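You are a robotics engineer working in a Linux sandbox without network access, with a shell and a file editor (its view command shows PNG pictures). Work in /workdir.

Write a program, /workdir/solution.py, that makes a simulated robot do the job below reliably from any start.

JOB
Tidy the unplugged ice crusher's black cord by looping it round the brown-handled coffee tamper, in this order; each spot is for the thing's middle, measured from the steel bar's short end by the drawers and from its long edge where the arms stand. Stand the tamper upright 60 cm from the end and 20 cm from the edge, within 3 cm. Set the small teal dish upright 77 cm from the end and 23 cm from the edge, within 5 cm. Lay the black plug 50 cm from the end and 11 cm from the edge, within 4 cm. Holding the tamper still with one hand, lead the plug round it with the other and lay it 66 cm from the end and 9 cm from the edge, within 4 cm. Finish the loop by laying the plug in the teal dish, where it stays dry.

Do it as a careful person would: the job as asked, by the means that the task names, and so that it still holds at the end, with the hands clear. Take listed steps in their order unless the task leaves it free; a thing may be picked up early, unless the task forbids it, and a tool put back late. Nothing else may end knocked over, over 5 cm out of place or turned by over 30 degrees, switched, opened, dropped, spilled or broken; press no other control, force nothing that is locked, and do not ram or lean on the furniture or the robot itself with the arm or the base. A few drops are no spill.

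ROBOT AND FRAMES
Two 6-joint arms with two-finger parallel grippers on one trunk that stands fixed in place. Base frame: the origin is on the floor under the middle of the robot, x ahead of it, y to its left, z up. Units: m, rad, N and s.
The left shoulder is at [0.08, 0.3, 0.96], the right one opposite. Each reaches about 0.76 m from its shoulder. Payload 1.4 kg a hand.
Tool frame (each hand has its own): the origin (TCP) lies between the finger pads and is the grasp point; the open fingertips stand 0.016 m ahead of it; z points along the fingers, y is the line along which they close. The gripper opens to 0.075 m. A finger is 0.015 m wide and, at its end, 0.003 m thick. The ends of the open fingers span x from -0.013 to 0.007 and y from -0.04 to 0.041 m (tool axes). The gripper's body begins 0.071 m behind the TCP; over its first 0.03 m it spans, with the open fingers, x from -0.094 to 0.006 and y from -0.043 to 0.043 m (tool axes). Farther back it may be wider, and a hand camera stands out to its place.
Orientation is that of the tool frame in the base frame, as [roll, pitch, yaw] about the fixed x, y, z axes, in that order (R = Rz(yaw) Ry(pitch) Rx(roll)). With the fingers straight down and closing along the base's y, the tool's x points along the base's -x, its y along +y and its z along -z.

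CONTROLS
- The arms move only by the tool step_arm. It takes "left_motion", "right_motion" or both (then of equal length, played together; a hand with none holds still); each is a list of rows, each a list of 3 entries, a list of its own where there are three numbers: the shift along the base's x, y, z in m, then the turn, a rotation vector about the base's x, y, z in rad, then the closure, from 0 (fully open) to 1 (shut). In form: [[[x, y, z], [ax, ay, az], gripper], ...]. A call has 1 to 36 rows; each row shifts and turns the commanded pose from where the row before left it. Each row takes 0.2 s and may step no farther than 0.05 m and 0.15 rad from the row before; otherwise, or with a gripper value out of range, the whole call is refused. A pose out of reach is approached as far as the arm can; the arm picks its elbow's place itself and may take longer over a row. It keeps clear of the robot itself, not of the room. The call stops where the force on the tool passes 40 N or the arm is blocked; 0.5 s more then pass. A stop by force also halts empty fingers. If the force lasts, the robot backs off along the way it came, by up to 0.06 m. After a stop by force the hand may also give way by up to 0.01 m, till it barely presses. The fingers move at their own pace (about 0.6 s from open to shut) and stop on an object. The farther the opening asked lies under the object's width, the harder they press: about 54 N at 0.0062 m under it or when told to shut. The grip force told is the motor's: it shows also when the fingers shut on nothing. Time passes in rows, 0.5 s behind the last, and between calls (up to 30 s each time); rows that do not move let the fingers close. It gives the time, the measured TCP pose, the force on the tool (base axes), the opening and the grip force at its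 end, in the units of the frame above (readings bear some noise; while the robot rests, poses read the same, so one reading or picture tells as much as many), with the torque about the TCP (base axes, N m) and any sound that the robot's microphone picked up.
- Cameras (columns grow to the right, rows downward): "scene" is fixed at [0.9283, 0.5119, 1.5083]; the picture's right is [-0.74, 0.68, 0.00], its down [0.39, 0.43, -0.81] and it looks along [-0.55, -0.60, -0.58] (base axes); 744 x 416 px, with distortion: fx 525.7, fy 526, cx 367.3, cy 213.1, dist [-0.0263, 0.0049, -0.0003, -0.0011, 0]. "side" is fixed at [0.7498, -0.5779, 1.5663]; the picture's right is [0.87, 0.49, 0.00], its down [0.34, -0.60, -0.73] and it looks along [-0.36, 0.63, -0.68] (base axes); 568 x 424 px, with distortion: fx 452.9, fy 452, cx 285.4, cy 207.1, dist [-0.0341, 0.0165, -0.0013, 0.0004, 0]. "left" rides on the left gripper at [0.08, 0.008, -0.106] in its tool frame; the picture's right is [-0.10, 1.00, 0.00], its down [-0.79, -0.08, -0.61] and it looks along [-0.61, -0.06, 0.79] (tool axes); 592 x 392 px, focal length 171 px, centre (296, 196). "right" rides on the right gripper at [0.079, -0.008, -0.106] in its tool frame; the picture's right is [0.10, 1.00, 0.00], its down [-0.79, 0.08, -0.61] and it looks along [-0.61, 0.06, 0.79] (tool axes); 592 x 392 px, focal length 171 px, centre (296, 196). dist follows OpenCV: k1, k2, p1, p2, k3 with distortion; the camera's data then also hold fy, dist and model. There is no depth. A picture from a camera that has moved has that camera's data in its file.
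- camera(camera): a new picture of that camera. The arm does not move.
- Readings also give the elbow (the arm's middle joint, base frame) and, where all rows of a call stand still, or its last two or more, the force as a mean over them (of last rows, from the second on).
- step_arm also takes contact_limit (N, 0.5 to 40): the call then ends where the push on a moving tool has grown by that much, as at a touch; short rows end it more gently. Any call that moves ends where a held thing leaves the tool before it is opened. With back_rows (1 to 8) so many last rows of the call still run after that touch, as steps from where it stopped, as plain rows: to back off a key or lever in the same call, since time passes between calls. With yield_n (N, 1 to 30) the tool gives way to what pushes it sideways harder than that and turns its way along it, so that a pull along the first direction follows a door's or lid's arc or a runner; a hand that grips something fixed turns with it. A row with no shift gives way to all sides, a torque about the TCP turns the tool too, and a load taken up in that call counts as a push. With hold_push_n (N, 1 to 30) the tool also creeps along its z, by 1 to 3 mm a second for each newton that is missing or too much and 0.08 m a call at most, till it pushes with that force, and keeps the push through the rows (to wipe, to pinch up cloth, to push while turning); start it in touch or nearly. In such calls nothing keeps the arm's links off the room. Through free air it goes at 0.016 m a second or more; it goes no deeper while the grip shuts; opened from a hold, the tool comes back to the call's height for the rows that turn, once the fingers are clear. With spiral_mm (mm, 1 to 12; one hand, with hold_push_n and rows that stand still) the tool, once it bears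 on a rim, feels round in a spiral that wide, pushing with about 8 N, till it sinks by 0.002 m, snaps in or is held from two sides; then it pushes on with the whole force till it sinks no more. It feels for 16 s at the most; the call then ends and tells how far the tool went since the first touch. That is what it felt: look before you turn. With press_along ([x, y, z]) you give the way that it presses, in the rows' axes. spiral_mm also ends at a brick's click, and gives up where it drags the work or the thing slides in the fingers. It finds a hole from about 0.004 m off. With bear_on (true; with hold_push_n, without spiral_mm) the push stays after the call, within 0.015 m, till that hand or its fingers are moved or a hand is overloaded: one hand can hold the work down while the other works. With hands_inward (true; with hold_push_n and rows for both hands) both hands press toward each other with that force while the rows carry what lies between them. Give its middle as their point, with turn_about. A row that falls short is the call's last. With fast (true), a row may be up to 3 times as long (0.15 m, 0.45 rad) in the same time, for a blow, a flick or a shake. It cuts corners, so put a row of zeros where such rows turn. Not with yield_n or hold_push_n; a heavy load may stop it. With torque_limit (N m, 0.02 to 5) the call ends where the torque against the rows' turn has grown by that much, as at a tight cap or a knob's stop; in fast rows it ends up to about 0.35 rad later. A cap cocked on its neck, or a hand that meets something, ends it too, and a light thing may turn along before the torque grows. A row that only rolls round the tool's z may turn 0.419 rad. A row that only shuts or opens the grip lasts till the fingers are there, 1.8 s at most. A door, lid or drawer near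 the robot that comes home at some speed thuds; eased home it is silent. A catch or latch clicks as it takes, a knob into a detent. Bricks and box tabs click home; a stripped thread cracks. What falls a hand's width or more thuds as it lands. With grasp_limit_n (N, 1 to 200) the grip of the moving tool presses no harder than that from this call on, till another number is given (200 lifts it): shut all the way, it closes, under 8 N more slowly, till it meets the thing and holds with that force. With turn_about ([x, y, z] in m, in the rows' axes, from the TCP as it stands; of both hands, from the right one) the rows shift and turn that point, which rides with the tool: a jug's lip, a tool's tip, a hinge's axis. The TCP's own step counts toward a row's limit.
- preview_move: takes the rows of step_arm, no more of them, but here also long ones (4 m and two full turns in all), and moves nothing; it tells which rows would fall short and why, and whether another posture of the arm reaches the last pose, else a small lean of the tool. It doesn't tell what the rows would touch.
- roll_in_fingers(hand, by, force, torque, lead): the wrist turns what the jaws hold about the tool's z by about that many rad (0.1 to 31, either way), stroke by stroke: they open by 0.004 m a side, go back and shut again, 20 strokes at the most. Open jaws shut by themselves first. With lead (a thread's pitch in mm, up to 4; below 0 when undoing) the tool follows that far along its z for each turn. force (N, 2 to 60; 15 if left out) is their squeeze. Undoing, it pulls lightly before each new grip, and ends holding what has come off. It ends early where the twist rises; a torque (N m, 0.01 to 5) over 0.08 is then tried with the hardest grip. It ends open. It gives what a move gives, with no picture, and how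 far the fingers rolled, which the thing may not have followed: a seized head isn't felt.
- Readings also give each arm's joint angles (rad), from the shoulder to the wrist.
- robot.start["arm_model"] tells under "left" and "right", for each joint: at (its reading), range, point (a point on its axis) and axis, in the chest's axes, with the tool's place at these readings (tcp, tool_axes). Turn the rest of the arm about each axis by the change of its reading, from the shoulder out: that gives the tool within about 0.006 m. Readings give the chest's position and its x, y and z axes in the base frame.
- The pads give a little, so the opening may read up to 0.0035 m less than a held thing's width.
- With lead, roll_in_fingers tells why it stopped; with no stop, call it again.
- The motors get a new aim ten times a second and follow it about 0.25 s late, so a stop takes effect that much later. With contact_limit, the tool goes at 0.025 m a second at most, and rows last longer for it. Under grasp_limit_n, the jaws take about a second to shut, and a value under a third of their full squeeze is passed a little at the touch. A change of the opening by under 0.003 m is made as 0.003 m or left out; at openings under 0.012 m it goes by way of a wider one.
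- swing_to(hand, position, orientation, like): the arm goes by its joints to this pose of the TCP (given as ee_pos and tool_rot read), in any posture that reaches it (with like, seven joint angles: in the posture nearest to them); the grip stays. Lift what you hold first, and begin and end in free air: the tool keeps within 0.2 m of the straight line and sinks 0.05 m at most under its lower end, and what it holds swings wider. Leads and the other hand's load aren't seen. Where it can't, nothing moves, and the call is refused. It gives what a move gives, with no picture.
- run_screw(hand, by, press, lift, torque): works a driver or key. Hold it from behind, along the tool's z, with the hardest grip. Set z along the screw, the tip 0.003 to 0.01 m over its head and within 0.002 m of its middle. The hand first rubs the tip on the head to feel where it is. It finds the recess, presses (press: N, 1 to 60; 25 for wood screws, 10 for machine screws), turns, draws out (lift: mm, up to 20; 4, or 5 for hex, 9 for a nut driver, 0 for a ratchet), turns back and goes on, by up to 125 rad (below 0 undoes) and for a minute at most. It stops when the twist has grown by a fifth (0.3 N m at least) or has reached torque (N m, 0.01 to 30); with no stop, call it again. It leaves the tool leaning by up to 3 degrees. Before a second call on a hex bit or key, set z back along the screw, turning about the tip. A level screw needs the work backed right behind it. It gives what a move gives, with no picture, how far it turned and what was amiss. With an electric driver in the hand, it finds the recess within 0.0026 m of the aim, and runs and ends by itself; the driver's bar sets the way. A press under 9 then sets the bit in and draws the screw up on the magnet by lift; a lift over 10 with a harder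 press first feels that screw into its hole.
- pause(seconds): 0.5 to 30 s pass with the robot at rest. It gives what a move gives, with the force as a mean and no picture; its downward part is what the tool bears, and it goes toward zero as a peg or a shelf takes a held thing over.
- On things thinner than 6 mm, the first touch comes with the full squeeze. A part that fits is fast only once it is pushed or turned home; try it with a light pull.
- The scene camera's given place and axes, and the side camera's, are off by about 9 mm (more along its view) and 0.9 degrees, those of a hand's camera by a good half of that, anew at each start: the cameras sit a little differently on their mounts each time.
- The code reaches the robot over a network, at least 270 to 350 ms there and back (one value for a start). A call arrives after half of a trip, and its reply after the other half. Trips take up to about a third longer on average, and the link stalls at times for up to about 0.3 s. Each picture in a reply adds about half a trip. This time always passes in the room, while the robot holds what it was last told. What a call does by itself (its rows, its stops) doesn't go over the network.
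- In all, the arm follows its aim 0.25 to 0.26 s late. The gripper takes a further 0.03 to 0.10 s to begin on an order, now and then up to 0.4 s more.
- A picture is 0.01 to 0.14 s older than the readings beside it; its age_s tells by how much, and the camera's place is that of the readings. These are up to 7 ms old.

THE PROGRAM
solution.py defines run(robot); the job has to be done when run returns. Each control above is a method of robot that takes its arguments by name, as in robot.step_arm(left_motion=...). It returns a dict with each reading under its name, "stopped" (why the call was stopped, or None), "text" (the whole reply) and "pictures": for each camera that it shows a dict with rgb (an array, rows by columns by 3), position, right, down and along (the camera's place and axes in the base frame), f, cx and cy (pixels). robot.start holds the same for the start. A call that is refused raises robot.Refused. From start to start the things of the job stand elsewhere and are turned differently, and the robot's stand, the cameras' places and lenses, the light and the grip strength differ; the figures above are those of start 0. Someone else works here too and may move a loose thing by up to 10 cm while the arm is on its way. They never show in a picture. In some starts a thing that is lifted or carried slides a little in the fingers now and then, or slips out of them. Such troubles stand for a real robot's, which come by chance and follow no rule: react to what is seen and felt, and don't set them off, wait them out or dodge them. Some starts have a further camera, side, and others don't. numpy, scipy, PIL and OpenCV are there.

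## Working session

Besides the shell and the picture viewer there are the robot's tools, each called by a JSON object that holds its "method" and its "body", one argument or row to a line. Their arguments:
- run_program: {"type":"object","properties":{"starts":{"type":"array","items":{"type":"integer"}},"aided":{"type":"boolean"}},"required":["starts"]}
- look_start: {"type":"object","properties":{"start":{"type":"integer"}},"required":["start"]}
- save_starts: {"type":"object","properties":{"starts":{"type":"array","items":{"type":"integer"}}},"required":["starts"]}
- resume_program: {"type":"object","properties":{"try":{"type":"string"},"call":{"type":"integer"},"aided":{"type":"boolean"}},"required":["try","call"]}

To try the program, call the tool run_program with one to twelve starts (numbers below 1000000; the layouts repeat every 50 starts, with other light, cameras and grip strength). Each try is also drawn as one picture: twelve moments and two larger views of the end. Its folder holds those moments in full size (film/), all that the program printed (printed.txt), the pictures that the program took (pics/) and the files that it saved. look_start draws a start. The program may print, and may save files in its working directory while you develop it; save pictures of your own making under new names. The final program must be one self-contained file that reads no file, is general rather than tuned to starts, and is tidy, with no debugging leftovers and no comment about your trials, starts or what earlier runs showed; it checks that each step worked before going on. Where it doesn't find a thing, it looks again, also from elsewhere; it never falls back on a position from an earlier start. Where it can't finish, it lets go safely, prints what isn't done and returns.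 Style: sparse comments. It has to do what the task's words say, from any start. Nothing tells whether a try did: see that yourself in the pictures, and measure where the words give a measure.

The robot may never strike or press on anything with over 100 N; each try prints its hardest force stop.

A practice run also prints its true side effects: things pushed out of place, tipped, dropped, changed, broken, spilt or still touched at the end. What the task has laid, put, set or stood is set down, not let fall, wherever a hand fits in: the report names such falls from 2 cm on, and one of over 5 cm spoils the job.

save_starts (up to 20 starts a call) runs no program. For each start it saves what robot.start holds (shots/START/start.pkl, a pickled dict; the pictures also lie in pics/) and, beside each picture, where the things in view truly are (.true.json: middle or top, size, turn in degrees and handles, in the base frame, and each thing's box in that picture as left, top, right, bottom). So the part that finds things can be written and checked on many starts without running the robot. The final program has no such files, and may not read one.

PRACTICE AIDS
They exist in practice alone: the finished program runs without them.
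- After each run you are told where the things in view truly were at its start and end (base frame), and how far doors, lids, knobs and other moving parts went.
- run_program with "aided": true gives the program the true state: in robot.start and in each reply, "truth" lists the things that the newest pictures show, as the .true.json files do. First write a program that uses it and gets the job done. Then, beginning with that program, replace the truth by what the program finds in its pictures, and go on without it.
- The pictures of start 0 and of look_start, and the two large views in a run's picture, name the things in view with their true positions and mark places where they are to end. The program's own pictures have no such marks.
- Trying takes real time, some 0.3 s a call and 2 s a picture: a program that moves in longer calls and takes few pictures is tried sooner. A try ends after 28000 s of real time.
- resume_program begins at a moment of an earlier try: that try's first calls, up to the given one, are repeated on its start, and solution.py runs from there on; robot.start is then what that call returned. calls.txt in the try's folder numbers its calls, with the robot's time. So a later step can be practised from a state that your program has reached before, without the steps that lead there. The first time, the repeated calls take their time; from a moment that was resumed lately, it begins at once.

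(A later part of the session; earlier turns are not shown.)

```bash
cd /workdir && cat src/c_arm.py src/e_view.py dev/devlog.py dev/devtail.py
```

```text
# ---------------------------------------------------------------- arms

FINGER_BALLS = np.array([(-0.003, 0.002, 0.008, 0.008), (-0.008, 0.005, -0.012, 0.013),
                         (-0.014, 0.011, -0.038, 0.02), (-0.012, 0.016, -0.06, 0.02),
                         (-0.045, 0.01, -0.058, 0.02), (-0.075, 0.01, -0.066, 0.017)])
HAND_BALLS = np.array([(x, y, -0.088, 0.027) for x in (-0.018, -0.07) for y in (-0.025, 0.025)]
                      + [(-0.044, 0, -0.125, 0.036), (-0.044, 0, -0.166, 0.045), (0.015, 0, -0.12, 0.013),
                         (0.045, 0, -0.12, 0.013), (0.086, -0.01, -0.114, 0.02), (0.086, 0.01, -0.114, 0.02)])
TIPS = 4


class Arm:
    """Kinematics in true poses, which differ from the readings by a bias in each joint."""

    def __init__(self, side, model, chest, read):
        used = [i for i, axis in enumerate(model["axis"]) if any(axis)]
        self.side = side
        self.at, self.limits = np.array(model["at"])[used], np.array(model["range"])[used]
        self.points, self.axes = np.array(model["point"])[used] + chest, unit(np.array(model["axis"])[used])
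        self.tcp = np.array(model["tcp"]) + chest
        self.tool = Rotation.from_matrix(np.transpose(model["tool_axes"])).as_matrix()
        at, axes = self.points, self.axes
        wrist = at[5] + axes[5] * ((at[4] - at[5]) @ axes[5])
        self.base, self.wrist = at[0], (wrist - self.tcp) @ self.tool
        self.links = np.linalg.norm([at[2] - at[1], at[3] - at[2], wrist - at[3]], axis=1)
        self.signs = np.sign([axes[0, 2], -1, -1, -1, axes[4] @ np.cross(self.tool[:, 2], axes[1]),
                              axes[5] @ self.tool[:, 2]])
        self.zero = self._chain(self.tcp, self.tool)[0]
        self.bias, self.drift, self.offset = np.zeros(6), np.zeros(3), np.zeros(3)
        self.read, self.width, self.closure, self.held = read, OPEN, 0.0, 0.0
        self.rest = self.joints(*self.outward(0.3, 0, TOP, 0))[0]

    def _chain(self, p, R):
        wrist, along = p + R @ self.wrist, R[..., 2]
        out = unit((wrist - self.base) * [1, 1, 0])
        across = np.cross(UP, out)
        sideways = (along * across).sum(-1)
        down = unit(along - sideways[..., None] * across)
        knuckle = wrist - self.links[2] * down
        shoulder = np.r_[self.base[:2], self.points[1, 2]] + apart(self.points[1], self.base) * out
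        run, rise = ((knuckle - shoulder) * out).sum(-1), (knuckle - shoulder)[..., 2]
        span, (a, b) = np.hypot(run, rise), self.links[:2]
        upper = np.arctan2(rise, run) + np.arccos(np.clip((a * a + span ** 2 - b * b) / (2 * a * span), -1, 1))
        bend = -np.arccos(np.clip((span ** 2 - a * a - b * b) / (2 * a * b), -1, 1))
        back = np.cross(across, down)
        angles = np.stack([np.arctan2(out[..., 1], out[..., 0]), upper, bend,
                           np.arctan2(down[..., 2], (down * out).sum(-1)) - upper - bend,
                           np.arcsin(np.clip(sideways, -1, 1)),
                           np.arctan2(-(R[..., 1] * back).sum(-1), (R[..., 0] * back).sum(-1))], -1)
        elbow = shoulder + a * (np.cos(upper)[..., None] * out + np.sin(upper)[..., None] * UP)
        return angles, a + b - span, elbow, knuckle, wrist - 0.065 * back

    def _reach(self, q):
        p, R = self.tcp, self.tool
        for i in reversed(range(6)):
            step = turn(np.multiply.outer(q[..., i] - self.at[i], self.axes[i]))
            p, R = self.points[i] + apply(step, p - self.points[i]), step @ R
        return p, R

    def _angles(self, p, R):
        angles, slack = self._chain(p, R)[:2]
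        middle = self.limits.mean(1)
        return middle + wrap(self.at + self.signs * (angles - self.zero) - middle), slack

    def _error(self, q):
        (p, R), (true_p, true_R) = self._reach(q), self.pose_at(q)
        return true_p - p, true_R @ np.swapaxes(R, -1, -2)

    def set_bias(self, bias):
        """The readings give the tool's place rightly in the posture of rest, whatever the bias."""
        self.bias, self.drift = bias, self._reach(self.rest + bias)[0] - self._reach(self.rest)[0] + self.offset

    def joint_axes(self):
        R = self._reach(self._angles(*self.read)[0] + 1e-3 * np.eye(7, 6))[1]
        return Rotation.from_matrix(R[:6] @ R[6].T).as_rotvec() / 1e-3

    def to_read(self, p, R):
        shift, skew = self._error(self.joints(p, R)[0])
        return p - shift, np.swapaxes(skew, -1, -2) @ R

    @property
    def pose(self):
        shift, skew = self._error(self._angles(*self.read)[0])
        return self.read[0] + shift, skew @ self.read[1]

    def joints(self, p, R):
        """Joint angles, and the room left to the limits of reach in metres (negative: out of reach)."""
        q, slack = self._angles(p + self.drift, R)
        q = q - self.bias
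        room = np.minimum(q - self.limits[:, 0], self.limits[:, 1] - q).min(-1)
        return q, np.minimum(slack - 0.005, 0.08 * (room - 0.08))

    def pose_at(self, q):
        p, R = self._reach(q + self.bias)
        return p - self.drift, R

    @property
    def holds(self):
        return self.width > 0.4 * self.held

    def balls(self, p, R, width):
        """Balls that cover hand and forearm, the fingertips first."""
        fingers = np.repeat(FINGER_BALLS + [0, width / 2, 0, 0], 2, 0)
        fingers[::2, 1] *= -1
        hand = np.vstack([fingers, HAND_BALLS])
        elbow, knuckle, motor = (joint - self.drift for joint in self._chain(p + self.drift, R)[2:])
        limb = np.stack([motor] + [knuckle + t * (elbow - knuckle) for t in np.linspace(0, 1, 5)], -2)
        centres = np.concatenate([p[..., None, :] + np.einsum("...ij,nj->...ni", R, hand[:, :3]), limb], -2)
        return centres, np.r_[hand[:, 3], 0.045, np.full(5, 0.05)]

    def leant(self, p, R, margin=0.0):
        """These tool axes, leant outward as far as it takes to reach a point."""
        options = turn(np.outer(np.arange(0, 0.5, 0.1), unit(np.cross(p - self.base, UP)))) @ R
        return options[np.minimum(self.joints(np.tile(p, (len(options), 1)), options)[1], margin).argmax()]

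    def outward(self, reach, azimuth, z, tilt):
        azimuth = np.radians(azimuth)
        return np.r_[self.base[:2], z] + reach * heading(azimuth), pointing(azimuth, np.radians(tilt))



# ---------------------------------------------------------------- pictures

# One open finger in tool axes: its straight edges, and the corners of its bulk and of the gripper's body.
FINGER_EDGES = np.array([[(6, 37.5, 14), (12, 37.5, -40)], [(-9.5, 37.5, 8), (-39.5, 37.5, -35)],
                         [(6, 41, 14), (9, 43.4, -15)], [(9, 43.4, -15), (12, 50.3, -40)]]) / 1000
FINGER = np.array([(7, 37, 17), (-9, 37, 17), (7, 42, 17), (15, 37, -58), (-58, 37, -58), (15, 58, -58)]) / 1000
BODY = np.array([(x, y * side, z) for x, y, z in ((15, 58, -55), (30, 35, -105), (-58, 40, -62)) for side in (1, -1)]) / 1000
MIRROR = np.array([1, -1, 1])


def doubled(normals):
    x, y = np.moveaxis(unit(normals), -1, 0)
    return np.stack([x * x - y * y, 2 * x * y], -1)


class View:
    def __init__(self, picture):
        self.origin, self.f = np.array(picture["position"], float), picture["f"]
        self.axes = np.array([picture[key] for key in ("right", "down", "along")], float)
        self.centre = np.array([picture["cx"], picture["cy"]], float)
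        self.rgb = picture["rgb"]
        self.shade = np.log(cv2.GaussianBlur(self.rgb.astype(np.float32), (0, 0), 0.8) + 20)
        self.clear = np.ones(self.rgb.shape[:2], np.float32)
        detail = self.shade - 0.9 * cv2.GaussianBlur(self.shade, (0, 0), 3)
        dx, dy = cv2.Sobel(detail, -1, 1, 0) / 8, cv2.Sobel(detail, -1, 0, 1) / 8
        xx, yy, xy = (dx * dx).mean(2), (dy * dy).mean(2), (dx * dy).mean(2)
        # Edges by their doubled angle and by their way uphill, each as strong as the strongest near it.
        scale = (cv2.dilate(xx + yy, np.ones((5, 5))) + 0.022 ** 2)[..., None]
        uphill = np.dstack([dx.mean(2), dy.mean(2)])
        self.edges = np.dstack([xx - yy, 2 * xy, uphill * np.linalg.norm(uphill, axis=2, keepdims=True)]) / scale

    def blurred(self, pixels):
        return cv2.GaussianBlur(self.edges * self.clear[..., None], (0, 0), pixels)

    def scale(self, at):
        """Pixels to the metre at a place."""
        return self.f / max((at - self.origin) @ self.axes[2], 0.05)

    def project(self, points):
        local = (points - self.origin) @ self.axes.T
        return np.where(local[..., 2:] > 0.02, self.centre + self.f * local[..., :2] / np.maximum(local[..., 2:], 0.02), -1e4)

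    def rays(self, pixels):
        return unit((pixels - self.centre) / self.f @ self.axes[:2] + self.axes[2])

    @staticmethod
    def sample(image, pixels):
        flat = pixels.reshape(-1, 2).astype(np.float32)
        rows = np.resize(flat, (len(flat) // 1024 + 1, 1024, 2))
        values = cv2.remap(image, rows, None, cv2.INTER_LINEAR).reshape((-1,) + image.shape[2:])
        return values[:len(flat)].reshape(pixels.shape[:-1] + image.shape[2:])

    def straightness(self, points, edges):
        """How well rows of points along straight lines lie on edges of the picture, and how clear each point is."""
        pixels = self.project(points)
        along = doubled(np.gradient(pixels, axis=-2))
        return -(self.sample(edges, pixels)[..., :2] * along).sum(-1), self.sample(self.clear, pixels)

    def hide(self, corners):
        pixels = self.project(corners)
        hull = cv2.convexHull(np.round(pixels).astype(np.int32))
        if pixels.min() > -1e4:
            cv2.fillConvexPoly(self.clear, hull, 0)
            cv2.polylines(self.clear, [hull], True, 0, 3)

    def squaring(self, spread):
        """The turn of the camera that sets the room's straight lines along the base's axes, and how many agree."""
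        grey = 255 * ((cv2.cvtColor(self.rgb, cv2.COLOR_RGB2GRAY) + 4.0) / 259) ** 0.6
        ends = cv2.createLineSegmentDetector().detect(grey.astype(np.uint8))[0].reshape(-1, 2, 2)
        lengths = np.linalg.norm(ends[:, 0] - ends[:, 1], axis=1)
        keep = (lengths > 10) & (self.sample(self.clear, ends).mean(1) > 0.7)
        (first, last), lengths = self.rays(ends[keep].transpose(1, 0, 2)), lengths[keep]
        normals = unit(np.cross(first, last))
        slack = np.maximum(0.35 / lengths, 0.004)[:, None] * np.sqrt(np.maximum(1 - unit(first + last) ** 2, 0.02)) + 0.002

        def support(turns, blur):
            misses = (np.einsum("gij,nj->gni", turn(turns), normals) ** 2 / (slack ** 2 + blur ** 2)).min(-1)
            return np.exp(-misses / 2) @ np.minimum(lengths, 80) - 8 * (turns ** 2).sum(1) / spread ** 2

        turns = spread * grid(*[np.linspace(-2.5, 2.5, 11)] * 3)
        turns = turns[np.argsort(-support(turns, 0.3 * spread))[:5]]
        for guess in turns:
            for blur in np.geomspace(0.3 * spread, 0.001, 10):
                turned, variance = normals @ turn(guess).T, slack ** 2 + blur ** 2
                pick = np.arange(len(turned)), (turned ** 2 / variance).argmin(1)
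                slopes = np.cross(turned, np.eye(3)[pick[1]])
                weighted = slopes.T / variance[pick] / (1 + turned[pick] ** 2 / variance[pick] / 2) ** 2
                guess -= np.linalg.solve(weighted @ slopes + np.eye(3) / spread ** 2,
                                         weighted @ turned[pick] + guess / spread ** 2)
        agree = support(turns, 0.002)
        return turns[agree.argmax()], agree.max()

    def outline(self, parts, count=72):
        """Points along the outline of convex parts, their outward normals, and its length, all in pixels."""
        pixels = self.project(np.concatenate(parts))
        low, scale = pixels.min(0), 140 / max(np.ptp(pixels, axis=0).max(), 1)
        mask = np.zeros((146, 146), np.uint8)
        for part in np.split((((pixels - low) * scale + 3) * 16).astype(np.int32), np.cumsum([len(p) for p in parts[:-1]])):
            cv2.fillConvexPoly(mask, cv2.convexHull(part), 1, 8, 4)
        rim = max(cv2.findContours(mask, cv2.RETR_EXTERNAL, cv2.CHAIN_APPROX_NONE)[0], key=len)[:, 0]
        index = np.arange(count) * len(rim) // count + np.arange(-2, 3)[:, None]
        near = (rim[index % len(rim)] - 3) / scale + low
        along = near[3] + near[4] - near[0] - near[1]
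        return near[1:4].mean(0), unit(along[:, ::-1] * [-1, 1]), np.linalg.norm(along, axis=1).mean() * len(rim) / 6


class Camera:
    """A hand's camera. Its pictures show how it sits on the hand, and the bias of the arm's joints."""

    def __init__(self, arm, picture):
        self.arm, self.shift, self.fingers = arm, np.zeros(3), []
        self.errors, self.doubt = np.zeros(9), np.diag(np.radians([0.4, 0.2, 0.2, 3, 1.5, 2.6, 0.4, 0.4, 0.4]) ** 2)
        self.blank = self.in_tool(picture)
        self.seat(self.blank)
        self.hide_hand(self.blank)
        self.blank.clear = cv2.erode(self.blank.clear, np.ones((25, 25)), borderValue=0)

    def in_tool(self, picture):
        view, (p, R) = View(picture), self.arm.read
        view.origin, view.axes = (view.origin - p) @ R, view.axes @ R
        return view

    def seat(self, view):
        """Finds the camera's shift on its mount from where the open fingers show."""
        self.fingers.append(view.edges)
        sharp = np.mean(self.fingers, 0)
        soft = cv2.GaussianBlur(sharp, (0, 0), 2)
        ends = np.concatenate([FINGER_EDGES, FINGER_EDGES * MIRROR])
        points = np.linspace(ends[:, 0], ends[:, 1], 16, axis=1)
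        self.shift = np.zeros(3)
        for span, edges in ((0.016, soft), (0.003, soft), (0.0012, sharp)):
            shifts = self.shift + grid(*[np.linspace(-span, span, 11)] * 3)
            self.shift = shifts[view.straightness(points - shifts[:, None, None], edges)[0].sum((1, 2)).argmax()]

    def hide_hand(self, view):
        view.origin += self.shift
        finger = FINGER + [0, (self.arm.width - OPEN) / 2, 0]
        for part in (finger, finger * MIRROR, BODY):
            view.hide(part)

    def view(self, picture):
        arm, view = self.arm, self.in_tool(picture)
        if arm.width > OPEN - 0.002 and len(self.fingers) < 6:
            self.seat(view)
        self.hide_hand(view)
        mounted, R = view.axes, arm.pose[1]
        view.axes = mounted @ (R @ turn(self.errors[6:])).T
        slopes = np.hstack([arm.joint_axes().T, R])
        expected = slopes @ self.doubt @ slopes.T + 0.005 ** 2 * np.eye(3)
        turned, support = view.squaring(1.3 * np.sqrt(expected.diagonal().max()) + 0.005)
        gain = self.doubt @ slopes.T @ np.linalg.inv(expected + (0.01 * 500 / max(support, 1)) ** 2 * np.eye(3))
        self.errors = self.errors + gain @ turned
        self.doubt = self.doubt - gain @ slopes @ self.doubt + 0.0005 ** 2 * np.eye(9)
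        arm.set_bias(self.errors[:6])
        view.turned, view.support = turned, support  #DEV
        p, R = arm.pose
        view.origin, view.axes = p + R @ view.origin, view.axes @ turn(turned).T
        return view
import pickle, time
_LOG=[]; _TRUTH={}; _OUT=open('notes.txt','w'); _LAST=[None]; _CAL={}; _TAG=['']; _NOW=[()]; _J=[None]; _OUTS={}
NAMES={'tamper':'coffee tamper','dish':'olive dish','plug':'ice crusher plug','jigger':'copper jigger'}
def LOG(kind,who,n,reply):
    _N[0]+=kind!='start' and not(kind=='step' and _LAST[0] and _LAST[0]['text']==reply['text'])
    for t in reply.get('truth') or []: _TRUTH[t['name']]=t
    if kind=='pic': _LOG.append((_TAG[0],reply,_LAST[0])); _NOW[0]=[t['name'] for t in reply.get('truth') or []]
    else:
        _LAST[0]={k:v for k,v in reply.items() if k not in('pictures','arm_model')}
        if kind=='start': _LOG.append(('start',reply,_LAST[0]))
        extra=[l for l in reply['text'].split('\n') if not l.startswith(('left_','right_','clock','chest','left joints','right joints','pictures'))]
        if who: NOTE(' ',kind,who,n,'t',reply['clock'],reply[who+'_ee_pos'],'F',reply[who+'_force'],'w',reply[who+'_gripper_width'],reply[who+'_grip_force'],reply['stopped'] or '',*extra)
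def NOTE(*a):
    print(*[np.round(x,3) if isinstance(x,(np.ndarray,float)) else x for x in a],file=_OUT,flush=True)
_N=[0]
class _P(pickle.Pickler):
    def persistent_id(s,o):
        if isinstance(o,type) and globals().get(o.__name__) is o and o.__module__==__name__: return o.__name__
        if o is _J[0].rig.robot: return 'robot'
def TAG(t):
    _TAG[0]=t; NOTE('==',t,'call',_N[0])
    if t in('park','hand0','hand1','bend','S3','S4','S5'):
        for c in _J[0].eyes.cameras.values(): c.fingers=[np.mean(c.fingers,0)]*len(c.fingers)
        _P(open(f'state_{t}_{_N[0]}.pkl','wb')).dump((_J[0],_TRUTH))
def KEEP(w,arm):
    _CAL[len(_LOG)-1]=dict(origin=w.origin,axes=w.axes,clear=np.packbits(w.clear>0),turned=w.turned,support=w.support,pose=arm.pose,saw=[])
def UV(at): return (_J[0].world.measures(np.array(at))*1000).round().astype(int)
def SAW(th,old,course=None):
    k=max(_CAL);_CAL[k]['saw'].append(dict(th.__dict__,course=course,old=old and old.at));e=''
    if NAMES[th.name] in _NOW[0]: e='err '+str(((th.at-_TRUTH[NAMES[th.name]]['centre'])[:2]*1000).round())
    NOTE('saw',k,th.name,round(th.score,2),UV(th.at),'was',old and UV(old.at),'' if th.twist is None else round(np.degrees(th.twist)),e)
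def SEE(sub=None):
    j=_J[0];tag=_TAG[0]
    if sub: _TAG[0]=tag+' '+sub
    j.rig.picture('scene');_TAG[0]=tag
    if sub=='down' and tag=='S5' and _TRUTH: print('arch',UV(_TRUTH['ice crusher cord']['centre']),round(2000*(_TRUTH['ice crusher cord']['centre'][2]-TOP)))
    if sub: return
    p=j.things.get('plug');a=[tag,UV(p.at),'th',round(np.degrees(p.twist))] if p else [tag]
    if _TRUTH:
        c=_TRUTH['steel bar top']['top'];o=np.array([c[0]-.375,c[1]-1.143,TOP]);f=lambda n:((np.array(_TRUTH[NAMES[n]]['centre'])-o)*1000).round().astype(int)
        a+=['true',f('plug')]+(['tamper',f('tamper')[:2],'dish',f('dish')[:2]] if tag=='S5' else [])
    elif tag=='S5': a+=['tamper',UV(j.things['tamper'].at),'dish',UV(j.things['dish'].at)]
    NOTE(*a)
    if tag[0]=='S': _OUTS[tag]=a
    else: print(*a)
def DUMP(): [print(*a) for a in _OUTS.values()];pickle.dump(_LOG,open("log.pkl","wb"));pickle.dump(_CAL,open("cal.pkl","wb"))
_run=run
def _resume(robot):
    import json,glob
    spec=json.load(open('/workdir/dev/resume.json'))
    class U(pickle.Unpickler):
        def persistent_load(s,n): return robot if n=='robot' else globals()[n]
    job,truth=U(open(spec['state'],'rb')).load();_J[0]=job;_TRUTH.update(truth);_TAG[0]=spec['state'].split('_')[-2];LOG('start',None,0,robot.start)
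    try: exec(spec['code'],dict(globals(),job=job))
    except Trouble as t: print('Stopped:',t)
def run(robot):
    try: (_resume if robot.start['clock']>0 else _run)(robot)
    finally: DUMP()
```

```bash
cd /workdir && cat src/d_plan.py; cat dev/s28.py; cat dev/n.sh; cat dev/ed.py
```

```text
# ---------------------------------------------------------------- planning

ARMS_APART, PINCH = 0.01, 0.04
SPINS = np.radians(np.arange(-260, 141, 10))


@dataclass
class Grasps:
    """Candidate tool poses at a thing."""
    p: np.ndarray
    R: np.ndarray
    cost: np.ndarray
    opening: float

    def __getitem__(self, index):
        return Grasps(self.p[index], self.R[index], self.cost[index], self.opening)


@dataclass
class Move:
    cost: float
    p: np.ndarray
    R: np.ndarray
    opening: float
    held: float
    spins: np.ndarray = None
    track: np.ndarray = None
    marks: list = None
    poke: tuple = None

    def part(self, first, last):
        return self.p[first:last + 1], self.R[first:last + 1]


def cheapest(moves):
    return min(filter(None, moves), key=lambda move: move.cost, default=None)


def aimed(closing, most_askew, tilts):
    """Tool axes that close about along a line, with how far each is askew of it."""
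    azimuth, tilt = np.radians(grid(np.arange(-180, 180, 6), tilts)).T
    along = pointing(azimuth, tilt)[..., 2][(tilt > 0) | (azimuth == 0)]
    askew = np.abs(np.arcsin(np.clip(along @ closing, -1, 1)))
    along, askew = along[askew < most_askew], askew[askew < most_askew]
    y = unit(closing - along * (along @ closing)[:, None])
    R = np.stack([np.cross(y, along), y, along], -1)
    return np.concatenate([R, R * [-1, -1, 1]]), np.tile(askew, 2)


def dip(R, opening):
    """How far the fingertips reach below the grasp point."""
    return 0.016 * -R[:, 2, 2] + (opening / 2 + 0.0025) * np.abs(R[:, 2, 1]) + 0.01 * np.abs(R[:, 2, 0])


def tamper_grasps(tamper, height=0.068, rolls=(0,)):
    azimuth, tilt, roll = np.radians(grid(np.arange(-110, 111, 4), np.arange(14, 80, 4), rolls)).T
    R = pointing(azimuth, tilt) @ yawed(roll)
    return Grasps(np.tile(tamper.at + height * UP, (len(R), 1)), R, (tilt - 0.8) ** 2 + 3 * roll ** 2, OPEN)


def dish_grasps(dish):
    found = []
    for out in heading(np.radians(np.arange(0, 360, 10))):
        down = unit(-0.017 * out - 0.037 * UP)
        R, askew = aimed(unit(0.037 * out - 0.017 * UP), 0.35, np.arange(15, 66, 3))
        lean = np.arccos(np.clip(R[..., 2] @ down, -1, 1))
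        p = np.tile(dish.at + 0.0435 * out + 0.037 * UP + 0.006 * down, (len(R), 1))
        found.append([a[lean < 0.75] for a in (p, R, 12 * askew ** 2 + 2 * lean ** 2)])
    return Grasps(*map(np.concatenate, zip(*found)), 0.04)


def plug_grasps(plug):
    found = []
    for axis, short, penalty in ((0, 0.002, 0.0), (2, 0.002, 0.6), (1, 0.016, 2.0)):
        closing = plug.axes[:, axis]
        if abs(closing[2]) < 0.6:
            R, askew = aimed(closing, 0.6, np.arange(0, 60, 4))
            p = plug.middle - short * R[..., 2] - 0.0095 * (axis == 2) * closing
            p[:, 2] = np.maximum(p[:, 2], TOP + 0.004 + dip(R, OPEN))
            found.append((p, R, penalty + 5 * askew ** 2 + 0.5 * (1 + R[:, 2, 2]) + 60 * (p[:, 2] - plug.middle[2])))
    return Grasps(*map(np.concatenate, zip(*found)), OPEN)


def cord_grasps(cord, bite):
    along = unit(cord[bite + 1] - cord[bite - 1])
    z = pointing(*np.radians(grid(np.arange(-180, 180, 8), np.arange(4, 64, 4)).T))[..., 2]
    z = z[np.abs(z @ along) < 0.75]
    y = unit(np.cross(z, along))
    R = np.stack([np.cross(y, z), y, z], -1)
    R = np.concatenate([R, R * [-1, -1, 1]])
    p = cord[bite] + 0.003 * R[..., 2]
    raised = np.maximum(TOP + 0.001 + dip(R, PINCH) - p[:, 2], 0)
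    return Grasps(p + np.outer(raised, UP), R, 3 * (R[..., 2] @ along) ** 2 + 250 * raised, PINCH)[raised < 0.022]


def off_cord(grasps, cord):
    """The room between these points of the cord and a hand that comes down and closes."""
    balls = np.vstack([FINGER_BALLS + [0, grasps.opening / 2, 0, 0], HAND_BALLS])
    closing = np.array([[-0.006, 0.012 + grasps.opening / 4, -0.012], [0.014, grasps.opening / 4 - 0.006, 0.03]])
    room = np.full(len(grasps.p), 0.1)
    allowance = 0.008 - 0.3 * np.clip(cord[:, 2] - TOP - 0.03, 0, 0.04)
    for back in (0.065, 0.03, 0):
        local = (cord - backed_off(grasps.p, grasps.R, back)[0][:, None]) @ grasps.R
        local[..., 1] = np.abs(local[..., 1])
        gaps = distance.cdist(local.reshape(-1, 3), balls[:, :3]) - balls[:, 3]
        room = np.minimum(room, (gaps.min(1).reshape(local.shape[:2]) + allowance).min(1))
    return np.minimum(room, np.linalg.norm(np.maximum(np.abs(local - closing[0]) - closing[1], 0), axis=-1).min(1))


def backed_off(p, R, by=0.065):
    return p + by * unit(0.5 * UP - R[..., 2]), R


def line(start, end, count):
    t = np.linspace(0, 1, count)[:, None]
    swing = Rotation.from_matrix(end[1] @ start[1].T).as_rotvec()
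    return start[0] + t * (end[0] - start[0]), turn(t * swing) @ start[1]


def swings(R):
    return Rotation.from_matrix(R[1:] @ R[:-1].transpose(0, 2, 1)).as_rotvec()


class Planner:
    def __init__(self, world, arms):
        self.world, self.arms = world, arms

    def gaps(self, arm, p, R, width, touching=(), other=None):
        """Room between the arm and the bar's top, and between the arm and all else."""
        centres, radii = arm.balls(p, R, width)
        world = self.world
        off_edge = np.maximum(world.lip - 0.02 - centres[..., 0], 0)
        floor = np.hypot(off_edge, np.maximum(centres[..., 2] - TOP, 0)) - radii
        floor[..., TIPS:] -= 0.005
        mount = np.hypot(apart(centres, arm.base), np.maximum(centres[..., 2] - 1, 0)) - 0.055
        mount[..., -5:] = 0.2
        rest = np.minimum(world.room(centres, radii, touching, 3 * TIPS), np.minimum(mount, apart(centres, 0) - 0.02) - radii)
        mate = self.arms.get(SIDES[arm.side == "left"])
        if mate is None:
            return floor.min(-1), rest.min(-1)
        near, size = mate.balls(*(other or mate.pose), mate.width)
        flat = centres.reshape(-1, 3)
        close = np.linalg.norm(flat - near.mean(0), axis=1) < 0.4
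        between = np.full(len(flat), 0.1)
        if close.any():
            between[close] = (distance.cdist(flat[close], near) - size).min(1) - ARMS_APART
        between = between.reshape(centres.shape[:-1]) - radii
        return floor.min(-1), np.minimum(rest, between).min(-1)

    def strain(self, arm, p, R, width, touching=(), other=None):
        """A cost for standing at these poses; infinite where the arm can't."""
        reach = arm.joints(p, R)[1]
        cost = np.full(reach.shape, np.inf)
        ok = reach > 0
        if ok.any():
            floor, rest = self.gaps(arm, p[ok], R[ok], width, touching, other)
            tight = 3 * np.maximum(1 - rest / 0.03, 0) ** 2 + np.maximum(1 - reach[ok] / 0.015, 0) ** 2
            cost[ok] = np.where((floor > -0.001) & (rest > -0.003), tight, np.inf)
        return cost

    def feasible(self, arm, thing, grasps, keep=250):
        grasps = grasps[arm.joints(grasps.p, grasps.R)[1] > 0]
        grasps.cost = grasps.cost + sum(2 * np.exp(2 * ((grasps.R * missed).sum((1, 2)) - 3)) for missed in self.world.misses)
        if self.world.cord is not None and len(grasps.p):
            room = off_cord(grasps, self.world.cord[np.abs(np.arange(LINKS + 2) - (thing.bite or LINKS + 1)) > 2])
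            grasps.cost += np.where(room > 0.003, 5 * np.maximum(1 - room / 0.02, 0) ** 2, np.inf)
        touching = (thing.name, "dish") if thing.at[2] > TOP else (thing.name,)
        for back, weight in ((0, 1), (0.03, 0.1), (0.065, 0.3)):
            grasps.cost += weight * self.strain(arm, *backed_off(grasps.p, grasps.R, back), grasps.opening, touching)
        order = np.argsort(grasps.cost)
        order = order[np.isfinite(grasps.cost[order])]
        return grasps[order[::max(1, len(order) // (4 * keep))][:4 * keep]]

    def carry(self, thing, grasp, goal, spin, bow, lift=0.015):
        """Tool poses from the grasp to the goal: up, across on a bow, down."""
        t = np.linspace(0, 1, 17)
        travel = goal - thing.at
        track = thing.at + np.outer(t, travel) + np.outer(bow * 4 * t * (1 - t), np.cross(UP, unit(travel))) + lift * UP
        track = np.vstack([thing.at, track, goal])
        spun = yawed(spin * np.r_[0, t, 1])
        return track + apply(spun, grasp[0] - thing.at), spun @ grasp[1], track

    def transfer(self, arm, thing, grasps, goal):
        """The cheapest grasp and carry that bring a round thing to the goal."""
        grasps = self.feasible(arm, thing, grasps)
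        touching = (thing.name,)
        index, spin = grid(np.arange(len(grasps.p)), np.radians(np.arange(-96, 97, 8))).T
        index = index.astype(int)
        p, R = goal + apply(yawed(spin), grasps.p[index] - thing.at), yawed(spin) @ grasps.R[index]
        cost = np.where(arm.joints(p, R)[1] > 0, grasps.cost[index] + 0.1 * spin ** 2, np.inf)
        order = np.argsort(cost)[:min(np.isfinite(cost).sum(), 4000)]
        cost = (cost[order] + self.strain(arm, p[order], R[order], thing.release, touching)
                + 0.3 * self.strain(arm, *backed_off(p[order], R[order]), thing.release, touching))
        best = None
        for k in np.argsort(cost)[:60]:
            if not np.isfinite(cost[k]) or best and cost[k] > best.cost:
                break
            i = index[order[k]]
            for rank, bow in enumerate((0, 0.04, -0.04, 0.09, -0.09)):
                *path, track = self.carry(thing, (grasps.p[i], grasps.R[i]), goal, spin[order[k]], bow)
                total = (cost[k] + 0.1 * rank + self.strain(arm, *path, thing.held, touching).mean()
                         + self.world.sweep(thing, track))
                if np.isfinite(total) and (best is None or total < best.cost):
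                    best = Move(total, *path, grasps.opening, thing.held, track=track)
        return best

    def eased(self, arm, plug, grasps, place, live):
        """Poses that hold the plug over a place after each turn, leaning it where reach demands, and that lean."""
        i, j = np.nonzero(live)
        middle = (place + plug.middle - plug.at)[j]
        spun = (yawed(SPINS) @ turn(plug.righting))[j]
        offset, R = apply(spun, grasps.p[i] - plug.middle), spun @ grasps.R[i]
        tilt = np.interp(apart(middle, arm.base), [0.3, 0.45, 0.58, 0.66], [0.1, 0.3, 0.65, 0.85])
        easy = pointing(bearing(middle - arm.base), tilt)[..., 2]
        full = unit(np.cross(R[..., 2], easy)) * np.arccos(np.clip((R[..., 2] * easy).sum(-1, keepdims=True), -1, 1))
        poses = np.zeros(live.shape + (3,)), np.zeros(live.shape + (3, 3)), np.zeros(live.shape)
        best, k = np.full(len(i), -np.inf), np.arange(len(i))
        for share in (0, 0.2, 0.4, 0.65, 0.9):
            leant, lean = turn(share * full[k]), share * np.linalg.norm(full[k], axis=1)
            rise = np.minimum(2 * (lean + np.linalg.norm(plug.righting)), 1) * max(TOP + 0.032 - plug.middle[2], 0.003)
            trial = middle[k] + apply(leant, offset[k]) + rise[:, None] * UP, leant @ R[k], lean
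            reach = arm.joints(*trial[:2])[1]
            better = reach > np.where(best[k] > 0, best[k] + 0.004, best[k])
            for kept, new in zip(poses, trial):
                kept[i[k[better]], j[k[better]]] = new[better]
            best[k[better]] = reach[better]
            k = k[best[k] < 0.011]
            if not len(k):
                break
        return poses

    def endings(self, arm, plug, row, touching):
        """Grasps on the plug, and what it costs to let go at this row's place after each turn."""
        grasps = self.feasible(arm, plug, cord_grasps(self.world.cord, plug.bite) if plug.bite else plug_grasps(plug), 150)
        live = np.tile(np.abs(SPINS - row[3] / 2) < np.abs(row[3] / 2) + 0.9, (len(grasps.p), 1))
        if not live.any():
            return grasps, None, None, np.full(live.shape, np.inf)
        p, R, lean = self.eased(arm, plug, grasps, self.world.tethered(plug, row[:3], SPINS), live)
        cost = np.where(live, row[4] * (SPINS - row[3]) ** 2 + 6 * lean ** 2, np.inf)
        for back, weight in ((0, 1), (0.065, 0.3)):
            live = np.isfinite(cost)
            cost[live] += weight * self.strain(arm, *backed_off(p[live], R[live], back), plug.release, touching)
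        return grasps, p, R, cost

    def lead(self, arm, plug, way, into=()):
        """The cheapest grasp and turns that take the plug along rows of (place, wished turn, weight of the wish)."""
        counts = np.maximum(np.linalg.norm(np.diff(way[:, :3], axis=0), axis=1) / 0.025, np.abs(np.diff(way[:, 3])) / 0.4)
        marks = np.r_[0, np.cumsum(np.maximum(np.ceil(counts), 1))].astype(int)
        rows = np.stack([np.interp(np.arange(marks[-1] + 1), marks, column) for column in way.T], 1)
        touching = ("plug", *into)
        grasps, _, _, ending = self.endings(arm, plug, way[-1], touching)
        promise = grasps.cost + ending.min(1)
        order = np.argsort(promise)[:np.isfinite(promise).sum()]
        if not len(order):
            return None
        order = order[np.unique((np.linspace(0, 1, 70) ** 2 * (len(order) - 1)).astype(int))]
        grasps = grasps[order]
        total = np.where(SPINS == 0, grasps.cost[:, None], np.inf)
        change = np.abs(SPINS[:, None] - SPINS)
        change = np.where(change < 0.55, 0.3 * change ** 2, np.inf)
        trace = []
        for k, row in enumerate(rows[1:], 1):
            options = total[:, None] + (change if 1 < k < marks[-1] else np.where(change > 0, np.inf, 0))
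            total = options.min(2) + row[4] * (SPINS - row[3]) ** 2
            live = total < total.min() + 15
            if not live.any():
                return None
            places = self.world.tethered(plug, row[:3], SPINS) if k > 1 else np.tile(row[:3], (len(SPINS), 1))
            p, R, lean = self.eased(arm, plug, grasps, places, live)
            total[~live] = np.inf
            total[live] += 0.3 * self.strain(arm, p[live], R[live], plug.held, touching) + 0.4 * lean[live] ** 2
            trace.append((options.argmin(2), p, R, places, lean))
        total += ending[order]
        if not np.isfinite(total).any():
            return None
        i, j = np.unravel_index(total.argmin(), total.shape)
        steps = []
        for came, p, R, places, lean in reversed(trace):
            steps.insert(0, (p[i, j], R[i, j], SPINS[j], places[j], lean[i, j]))
            j = came[i, j]
        p, R, spins, track, lean = map(np.array, zip((grasps.p[i], grasps.R[i], 0, plug.at, 0), *steps))
        NOTE("twists", np.degrees(plug.twist + spins[marks]).round(), "lean", np.degrees(lean[marks]).round(), total.min())  #DEV
        return Move(total.min(), p, R, grasps.opening, plug.held, spins, track, marks)

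    def poke(self, arm, tips, mates):
        """The room left to the other arm at its poses, and poses that put the shut fingertips on these points."""
        leans = np.radians(grid(np.arange(-40, 31, 10), np.arange(21, 56, 3)))
        R = pointing(bearing(tips - arm.base)[:, None] + leans[:, 0], np.broadcast_to(leans[:, 1], (len(tips), len(leans))))
        p = tips[:, None] - 0.016 * R[..., 2] - 0.007 * R[..., 0, None][..., 2, :] * UP
        change = 12 * ((leans[:, None] - leans) ** 2).sum(-1)
        total, trace = np.zeros(len(leans)), []
        for k in range(len(tips)):
            reach = arm.joints(p[k], R[k])[1]
            gap = self.gaps(arm, p[k], R[k], 0, other=(mates[0][k], mates[1][k]))[1]
            trace.append((total + change).argmin(1))
            total = ((total + change).min(1) + leans[:, 1] + 0.5 * np.abs(leans[:, 0] + 0.15) + 100 * np.maximum(0.028 - gap, 0)
                     + 60 * np.maximum(0.025 - reach, 0) + np.where((reach > 0) & (gap > 0.012), 0, np.inf))
        if not np.isfinite(total).any():
            return 0, None
        index = [total.argmin()]
        for came in reversed(trace[1:]):
            index.insert(0, came[index[0]])
        p, R = p[np.arange(len(tips)), index], R[np.arange(len(tips)), index]
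        gap = min(self.gaps(arm, p[k], R[k], 0, other=mate)[1] for k, mate in enumerate(zip(*mates)))
        NOTE("poke", np.degrees(leans[index[0]]).T.round(), gap)  #DEV
        return gap, (p, R)

    def hold(self, arm, tamper, mate, row):
        """The grasp on the tamper that leaves the other arm room to lay the plug at this row's place."""
        grasps = tamper_grasps(tamper, 0.073, (-60, -45, -30, -15, 0, 15, 30))
        grasps.p -= 0.006 * grasps.R[..., 2]
        grasps.cost *= 0.1
        grasps = self.feasible(arm, tamper, grasps, 150)
        plug = self.world.things["plug"]
        takes, p, R, cost = Planner(self.world, {}).endings(mate, plug, row, ("plug",))
        cost += takes.cost[:, None]
        live = cost < cost.min(initial=1e3) + 3.5
        if not live.any() or not len(grasps.p):
            return None
        step = max(1, live.sum() // 250)
        mine, sizes = arm.balls(grasps.p, grasps.R, tamper.held)
        theirs, radii = mate.balls(p[live][::step], R[live][::step], plug.release)
        gap = np.array([(distance.cdist(mine.reshape(-1, 3), balls) - radii).min(1) for balls in theirs])
        gap = (gap.reshape(len(theirs), -1, len(sizes)) - sizes).min(2)
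        total = cost[live][::step, None] + 150 * np.maximum(0.04 - gap, 0) + 0.5 * grasps.cost
        k = total.min(0).argmin()
        NOTE("hold gap", gap[total[:, k].argmin(), k], grasps.R[k, :, 2])  #DEV
        return Move(total[:, k].min(), grasps.p[k:k + 1], grasps.R[k:k + 1], OPEN, tamper.held)

    def route(self, arm, p, R):
        """A free path by the joints to this pose, by way of up to two other postures."""
        start, end = arm.joints(*arm.pose)[0], arm.joints(p, R)[0]
        ends = arm.pose_at(np.array([start, end]))
        floor, rest = (gap.min() for gap in self.gaps(arm, *ends, arm.width))
        rng = np.random.default_rng(0)
        t = np.linspace(0, 1, 10)[:-1, None, None]
        best = (np.inf, None)
        for spread, count in ((0, 1), (0.2, 120), (0.45, 200)):
            raised = np.array([0, -0.6, 0, 0, 0, 0]) * spread
            noise = spread * (rng.normal(size=(count, 6)) + 0.5 * rng.normal(size=(2, count, 6))) + raised
            share = rng.uniform(0, 0.35, (count, 1))
            knots = [start, start + share * (end - start) + noise[0], end - share * (end - start) + noise[1], end]
            knots = [np.broadcast_to(np.clip(k, *arm.limits.T), (count, 6)) for k in knots]
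            q = np.concatenate([a + t * (b - a) for a, b in zip(knots, knots[1:])] + [knots[-1][None]])
            path = arm.pose_at(q)
            below, around = self.gaps(arm, *path, arm.width)
            back, reach = arm.joints(*path)
            steps = np.linalg.norm(np.diff(path[0], axis=0), axis=-1)
            squeeze = np.maximum(1 - np.minimum(below, around) / 0.035, 0) ** 2
            cost = (steps * (1 + 12 * squeeze[1:])).sum(0) + 0.04 * np.linalg.norm(np.diff(q, axis=0), axis=-1).sum(0)
            ok = ((below.min(0) > min(floor - 0.002, 0.008)) & (around.min(0) > min(rest - 0.002, 0.012))
                  & (reach.min(0) > min(reach[0, 0], reach[-1, 0], 0) - 0.001) & (np.abs(back - q).max((0, 2)) < 0.05))
            cost[~ok] = np.inf
            k = cost.argmin()
            if cost[k] < best[0]:
                best = cost[k], (path[0][:, k], path[1][:, k])
            if best[1] is not None and (spread > 0 or squeeze.max() < 0.05):
                return best[1]
        raise Trouble(f"the {arm.side} arm has no free way")


# ---------------------------------------------------------------- moving

def reading(reply, side):
    return np.array(reply[f"{side}_ee_pos"]), Rotation.from_euler("xyz", reply[f"{side}_tool_rot"]).as_matrix()


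class Rig:
    def __init__(self, robot):
        self.robot, start = robot, robot.start
        self.arms = {side: Arm(side, start["arm_model"][side], np.array(start["chest position"]), reading(start, side))
                     for side in SIDES}

    def note(self, reply):
        for side, arm in self.arms.items():
            arm.read, arm.width = reading(reply, side), reply[f"{side}_gripper_width"]
        return reply

    def send(self, rows, **options):
        reply = self.note(self.robot.step_arm(**{f"{arm.side}_motion": rows[arm] for arm in rows}, **options))
        for arm in rows: LOG("step", arm.side, len(rows[arm]), reply)  #DEV
        return reply

    def together(self, paths, speed, batch=36, slack=0.03):
        """Runs arms along true poses in step, at so many metres a row; tells why it stopped early, if it did."""
        knots, effort = {}, 1e-6
        for arm, path in paths.items():
            p, R = arm.to_read(*path)
            p, R = np.vstack([arm.read[0], p]), np.concatenate([arm.read[1][None], R])
            knots[arm] = p, R, swings(R)
            effort = np.maximum(effort, np.maximum(np.linalg.norm(np.diff(p, axis=0), axis=1) / speed,
                                                   np.linalg.norm(swings(R), axis=1) / min(0.13, 6 * speed)))
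        clock = np.r_[0, np.cumsum(effort)]
        at = np.interp(np.linspace(0, clock[-1], int(np.ceil(clock[-1])) + 1), clock, np.arange(len(clock)))
        k = np.minimum(at.astype(int), len(effort) - 1)
        t = (at - k)[:, None]
        rows, aims = {}, {}
        for arm, (p, R, swing) in knots.items():
            aims[arm] = p[k] + t * (p[k + 1] - p[k])
            rows[arm] = [[shift.tolist(), swung.tolist(), arm.closure]
                         for shift, swung in zip(np.diff(aims[arm], axis=0), swings(turn(t * swing[k]) @ R[k]))]
        done, count = 0, len(at) - 1
        while done < count:
            reply = self.send({arm: rows[arm][done:done + batch] for arm in rows})
            if reply["stopped"]:
                return reply["stopped"]
            short = re.search(r"as far as the arm can: row (\d+)", reply["text"])
            done = min(done + (int(short[1]) if short else batch), count)
            lags = {arm: arm.read[0] - aims[arm][done] for arm in rows}
            if batch < 36: NOTE("   lag", *lags.values())  #DEV
            if done < count and max(map(np.linalg.norm, lags.values())) > slack:
                if not short:
                    self.send({arm: [[np.clip(lag / 4, -0.025, 0.025).tolist(), [0, 0, 0], arm.closure]] * 4 for arm, lag in lags.items()})
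                return "fell short"
        return None

    def follow(self, arm, path, speed, batch=36):
        return self.together({arm: path}, speed, batch)

    def straight(self, arm, p, R, speed=0.012, within=0.003, tries=3):
        for _ in range(tries):
            stopped = self.follow(arm, line(arm.pose, (p, R), 2), speed)
            if stopped or np.linalg.norm(arm.pose[0] - p) < within:
                return stopped
        return None

    def fingers(self, arm, opening, force=200):
        arm.closure = float(np.clip(1 - opening / OPEN, 0, 1))
        self.send({arm: [[[0, 0, 0], [0, 0, 0], arm.closure]] * 3}, grasp_limit_n=force)

    def picture(self, camera):
        reply = self.robot.camera(camera=camera)
        LOG("pic", camera, 0, reply)  #DEV
        return reply["pictures"][camera]

from s22 import *
import glob
R=[]
for run in sorted(glob.glob('/workdir/runs/02[6-9]*')+glob.glob('/workdir/runs/03[01245]*')+glob.glob('/workdir/runs/04*')):
    try: v=logged(run,(3,))[0]
    except Exception: continue
    L=pickle.load(open(run+'/log.pkl','rb'));c=[t['top'] for e in L for t in e[1].get('truth') or [] if t['name']=='steel bar top'][0];lip,end=c[0]-.36,c[1]-1.143
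    ys=np.arange(-1,-.3,.001);d=(ys-end)*1000
    dx,dy=cv2.Sobel(v.shade,-1,1,0)/8,cv2.Sobel(v.shade,-1,0,1)/8;xx,yy,xy=(dx*dx).mean(2),(dy*dy).mean(2),(dx*dy).mean(2)
    plain=np.dstack([xx-yy,2*xy])/(cv2.dilate(xx+yy,np.ones((5,5)))+.022**2)[...,None];row=[]
    for E in(v.edges,plain):
        fit,clear=v.straightness(grid([lip+.02],ys,[TOP])[:,None]+np.linspace(0,1,120)[:,None]*[.4,0,0],E);fit=(fit*clear).sum(1)/np.maximum(clear.sum(1),40)
        m=abs(d)<11;row+=[d[m][fit[m].argmax()],100*fit[m].max(),100*fit[(d<-11)&(d>-30)].max(),100*fit[(d>13)&(d<30)].max(),100*fit[d>30].max()]
    R.append(row)
    if row[1]<40 or abs(row[0])>6 or row[4]>20: print(run[-12:],np.round(row).astype(int))
R=np.array(R);print(R.mean(0).round(1),R.min(0).round(),R.max(0).round(),sep='\n')
grep -v "^  step\|^   lag" /workdir/runs/$1/notes.txt | cut -c1-170
def sub(f,a,b,n=1):
    s=open('/workdir/src/'+f).read();assert s.count(a)==n,(f,a,s.count(a));open('/workdir/src/'+f,'w').write(s.replace(a,b))
def cut(f,a,b,new):
    s=open('/workdir/src/'+f).read();i=s.index(a);j=s.index(b,i) if b else len(s);open('/workdir/src/'+f,'w').write(s[:i]+new+s[j:])
```

```bash
cd /workdir && cp -r src src_v8 && cd dev && OMP_NUM_THREADS=1 python3 s28.py 2>&1 | tail -30; cat s22.py; cat s25.py
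```

```text
026_start151 [10 47  5 67 39 10 58  3 76  8]
026_start152 [10 25  0 62 31 10 38 -2 72 12]
027_start153 [ 6 40  0 17  1  5 52  1  3  3]
027_start162 [ 6 46 30 20  4  6 61 31 16  0]
028_start221 [-1 32 -2  6  2 -1 40  0 -5  4]
032_start225 [ 3 36 -3 11  1  3 45 -2  2  3]
032_start230 [ 0 36 32 10  4  1 47 34  2  4]
034_start231 [ 6 38 -3 14  1  5 48  1 -1  5]
034_start233 [ 6 53 26 19  4  5 66 28  6  1]
035_start233 [ 6 53 25 18  3  5 65 28  7  1]
040_start243 [ 7 45 32 21  4  8 66 38 27  3]
041_start249 [ 0 29 32 14  3  1 44 37  0  5]
[ 2.2 57.8 17.8 31.1  5.1  2.1 68.4 14.5  8.3  7.1]
[-3. 25. -4.  6.  1. -3. 38. -5. -5.  0.]
[10. 75. 34. 67. 39. 10. 83. 38. 76. 22.]
import sys,os,pickle,types,time
os.chdir('/tmp');g={'__name__':'sol'};exec(open('/workdir/solution.py').read(),g);globals().update({k:v for k,v in g.items() if not k.startswith('__')})
def load(f):
    class U(pickle.Unpickler):
        def persistent_load(s,n): return None if n=='robot' else g[n]
    job,truth=U(open(f,'rb')).load();g['_J'][0]=job;g['SAW']=lambda *a:None;return job
def logged(run,ks):
    L=pickle.load(open(run+'/log.pkl','rb'));C=pickle.load(open(run+'/cal.pkl','rb'));V=[]
    for k in ks:
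        p=next(iter(L[k][1]['pictures'].values()));v=C[k];w=View(dict(p,position=v['origin'],right=v['axes'][0],down=v['axes'][1],along=v['axes'][2]));w.clear=np.unpackbits(v['clear']).reshape(392,592).astype(np.float32);V.append(w)
    return V
if __name__=='__main__':
    run='/workdir/runs/036_start233';job=load(run+'/state_S5_151.pkl');V=logged(run,(39,40))
    print(job.eyes.on_rim(V),job.things['plug']);print(job.eyes.follow_cord(V,.13),job.things['plug'].at,job.things['plug'].score)
    way=[((0.15,0.75),0.045,-90,0.2),(job.world.measures(job.things["dish"].at),0.045,-115,1.5)]
    m=job.leading(job.left,way,way[1:],floor=DISH_FLOOR+.008,into=("dish",))(job.things['plug']);print(m.cost,m.p.round(3),m.R[0].round(2))
# first search over logged starts
from pp import *
from multiprocessing import Pool
def one(run):
    L=pickle.load(open(run+'/log.pkl','rb'));C=pickle.load(open(run+'/cal.pkl','rb'))
    ks=[k for k in sorted(C) if L[k][0]=='start' and k>0][:3]
    if len(ks)<3: return
    T={t['name']:t for e in L[:ks[-1]+1] for t in e[1].get('truth') or []};c=T['steel bar top']['top']
    e=Eyes.__new__(Eyes);e.world=w_=World(c[0]-.36,c[1]-1.143);w_.crusher=w_.spot((.335,.593));e.things=w_.things
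    for n in SHAPES: e.things[n]=Thing(n,np.r_[T[NAMES[n]]['centre'][:2],TOP])
    V=[]
    for k in ks:
        p=next(iter(L[k][1]['pictures'].values()));v=C[k];w=View(dict(p,position=v['origin'],right=v['axes'][0],down=v['axes'][1],along=v['axes'][2]));w.clear=np.unpackbits(v['clear']).reshape(392,592).astype(np.float32);V.append(w)
    t=time.time();p=e.sight(V,'plug',np.r_[w_.anchor[:2],TOP],.465)
    if os.environ.get("V"): m=[e.without(v,SHAPES) for v in V];c=trace_cord(m,p.middle,w_.anchor);print(run[-12:],w_.measures(p.at),p.score,borne_out(m,c),e.sight(V,"plug",np.r_[T["ice crusher plug"]["centre"][:2],TOP],.03).score)
    return run[-3:],round(p.score,2),round(1000*apart(p.at,T['ice crusher plug']['centre'][:2]+[TOP])),round(time.time()-t,1)
R=[r for r in Pool(2).map(one,sorted(sum((glob.glob(f'/workdir/runs/{a}*') for a in sys.argv[1:]),[]))) if r]
print(len(R),'mean score',np.mean([r[1] for r in R]).round(3),'err',np.median([r[2] for r in R]),'time',np.mean([r[3] for r in R]).round(1),[r for r in R if r[2]>12 or r[1]<.34])
```

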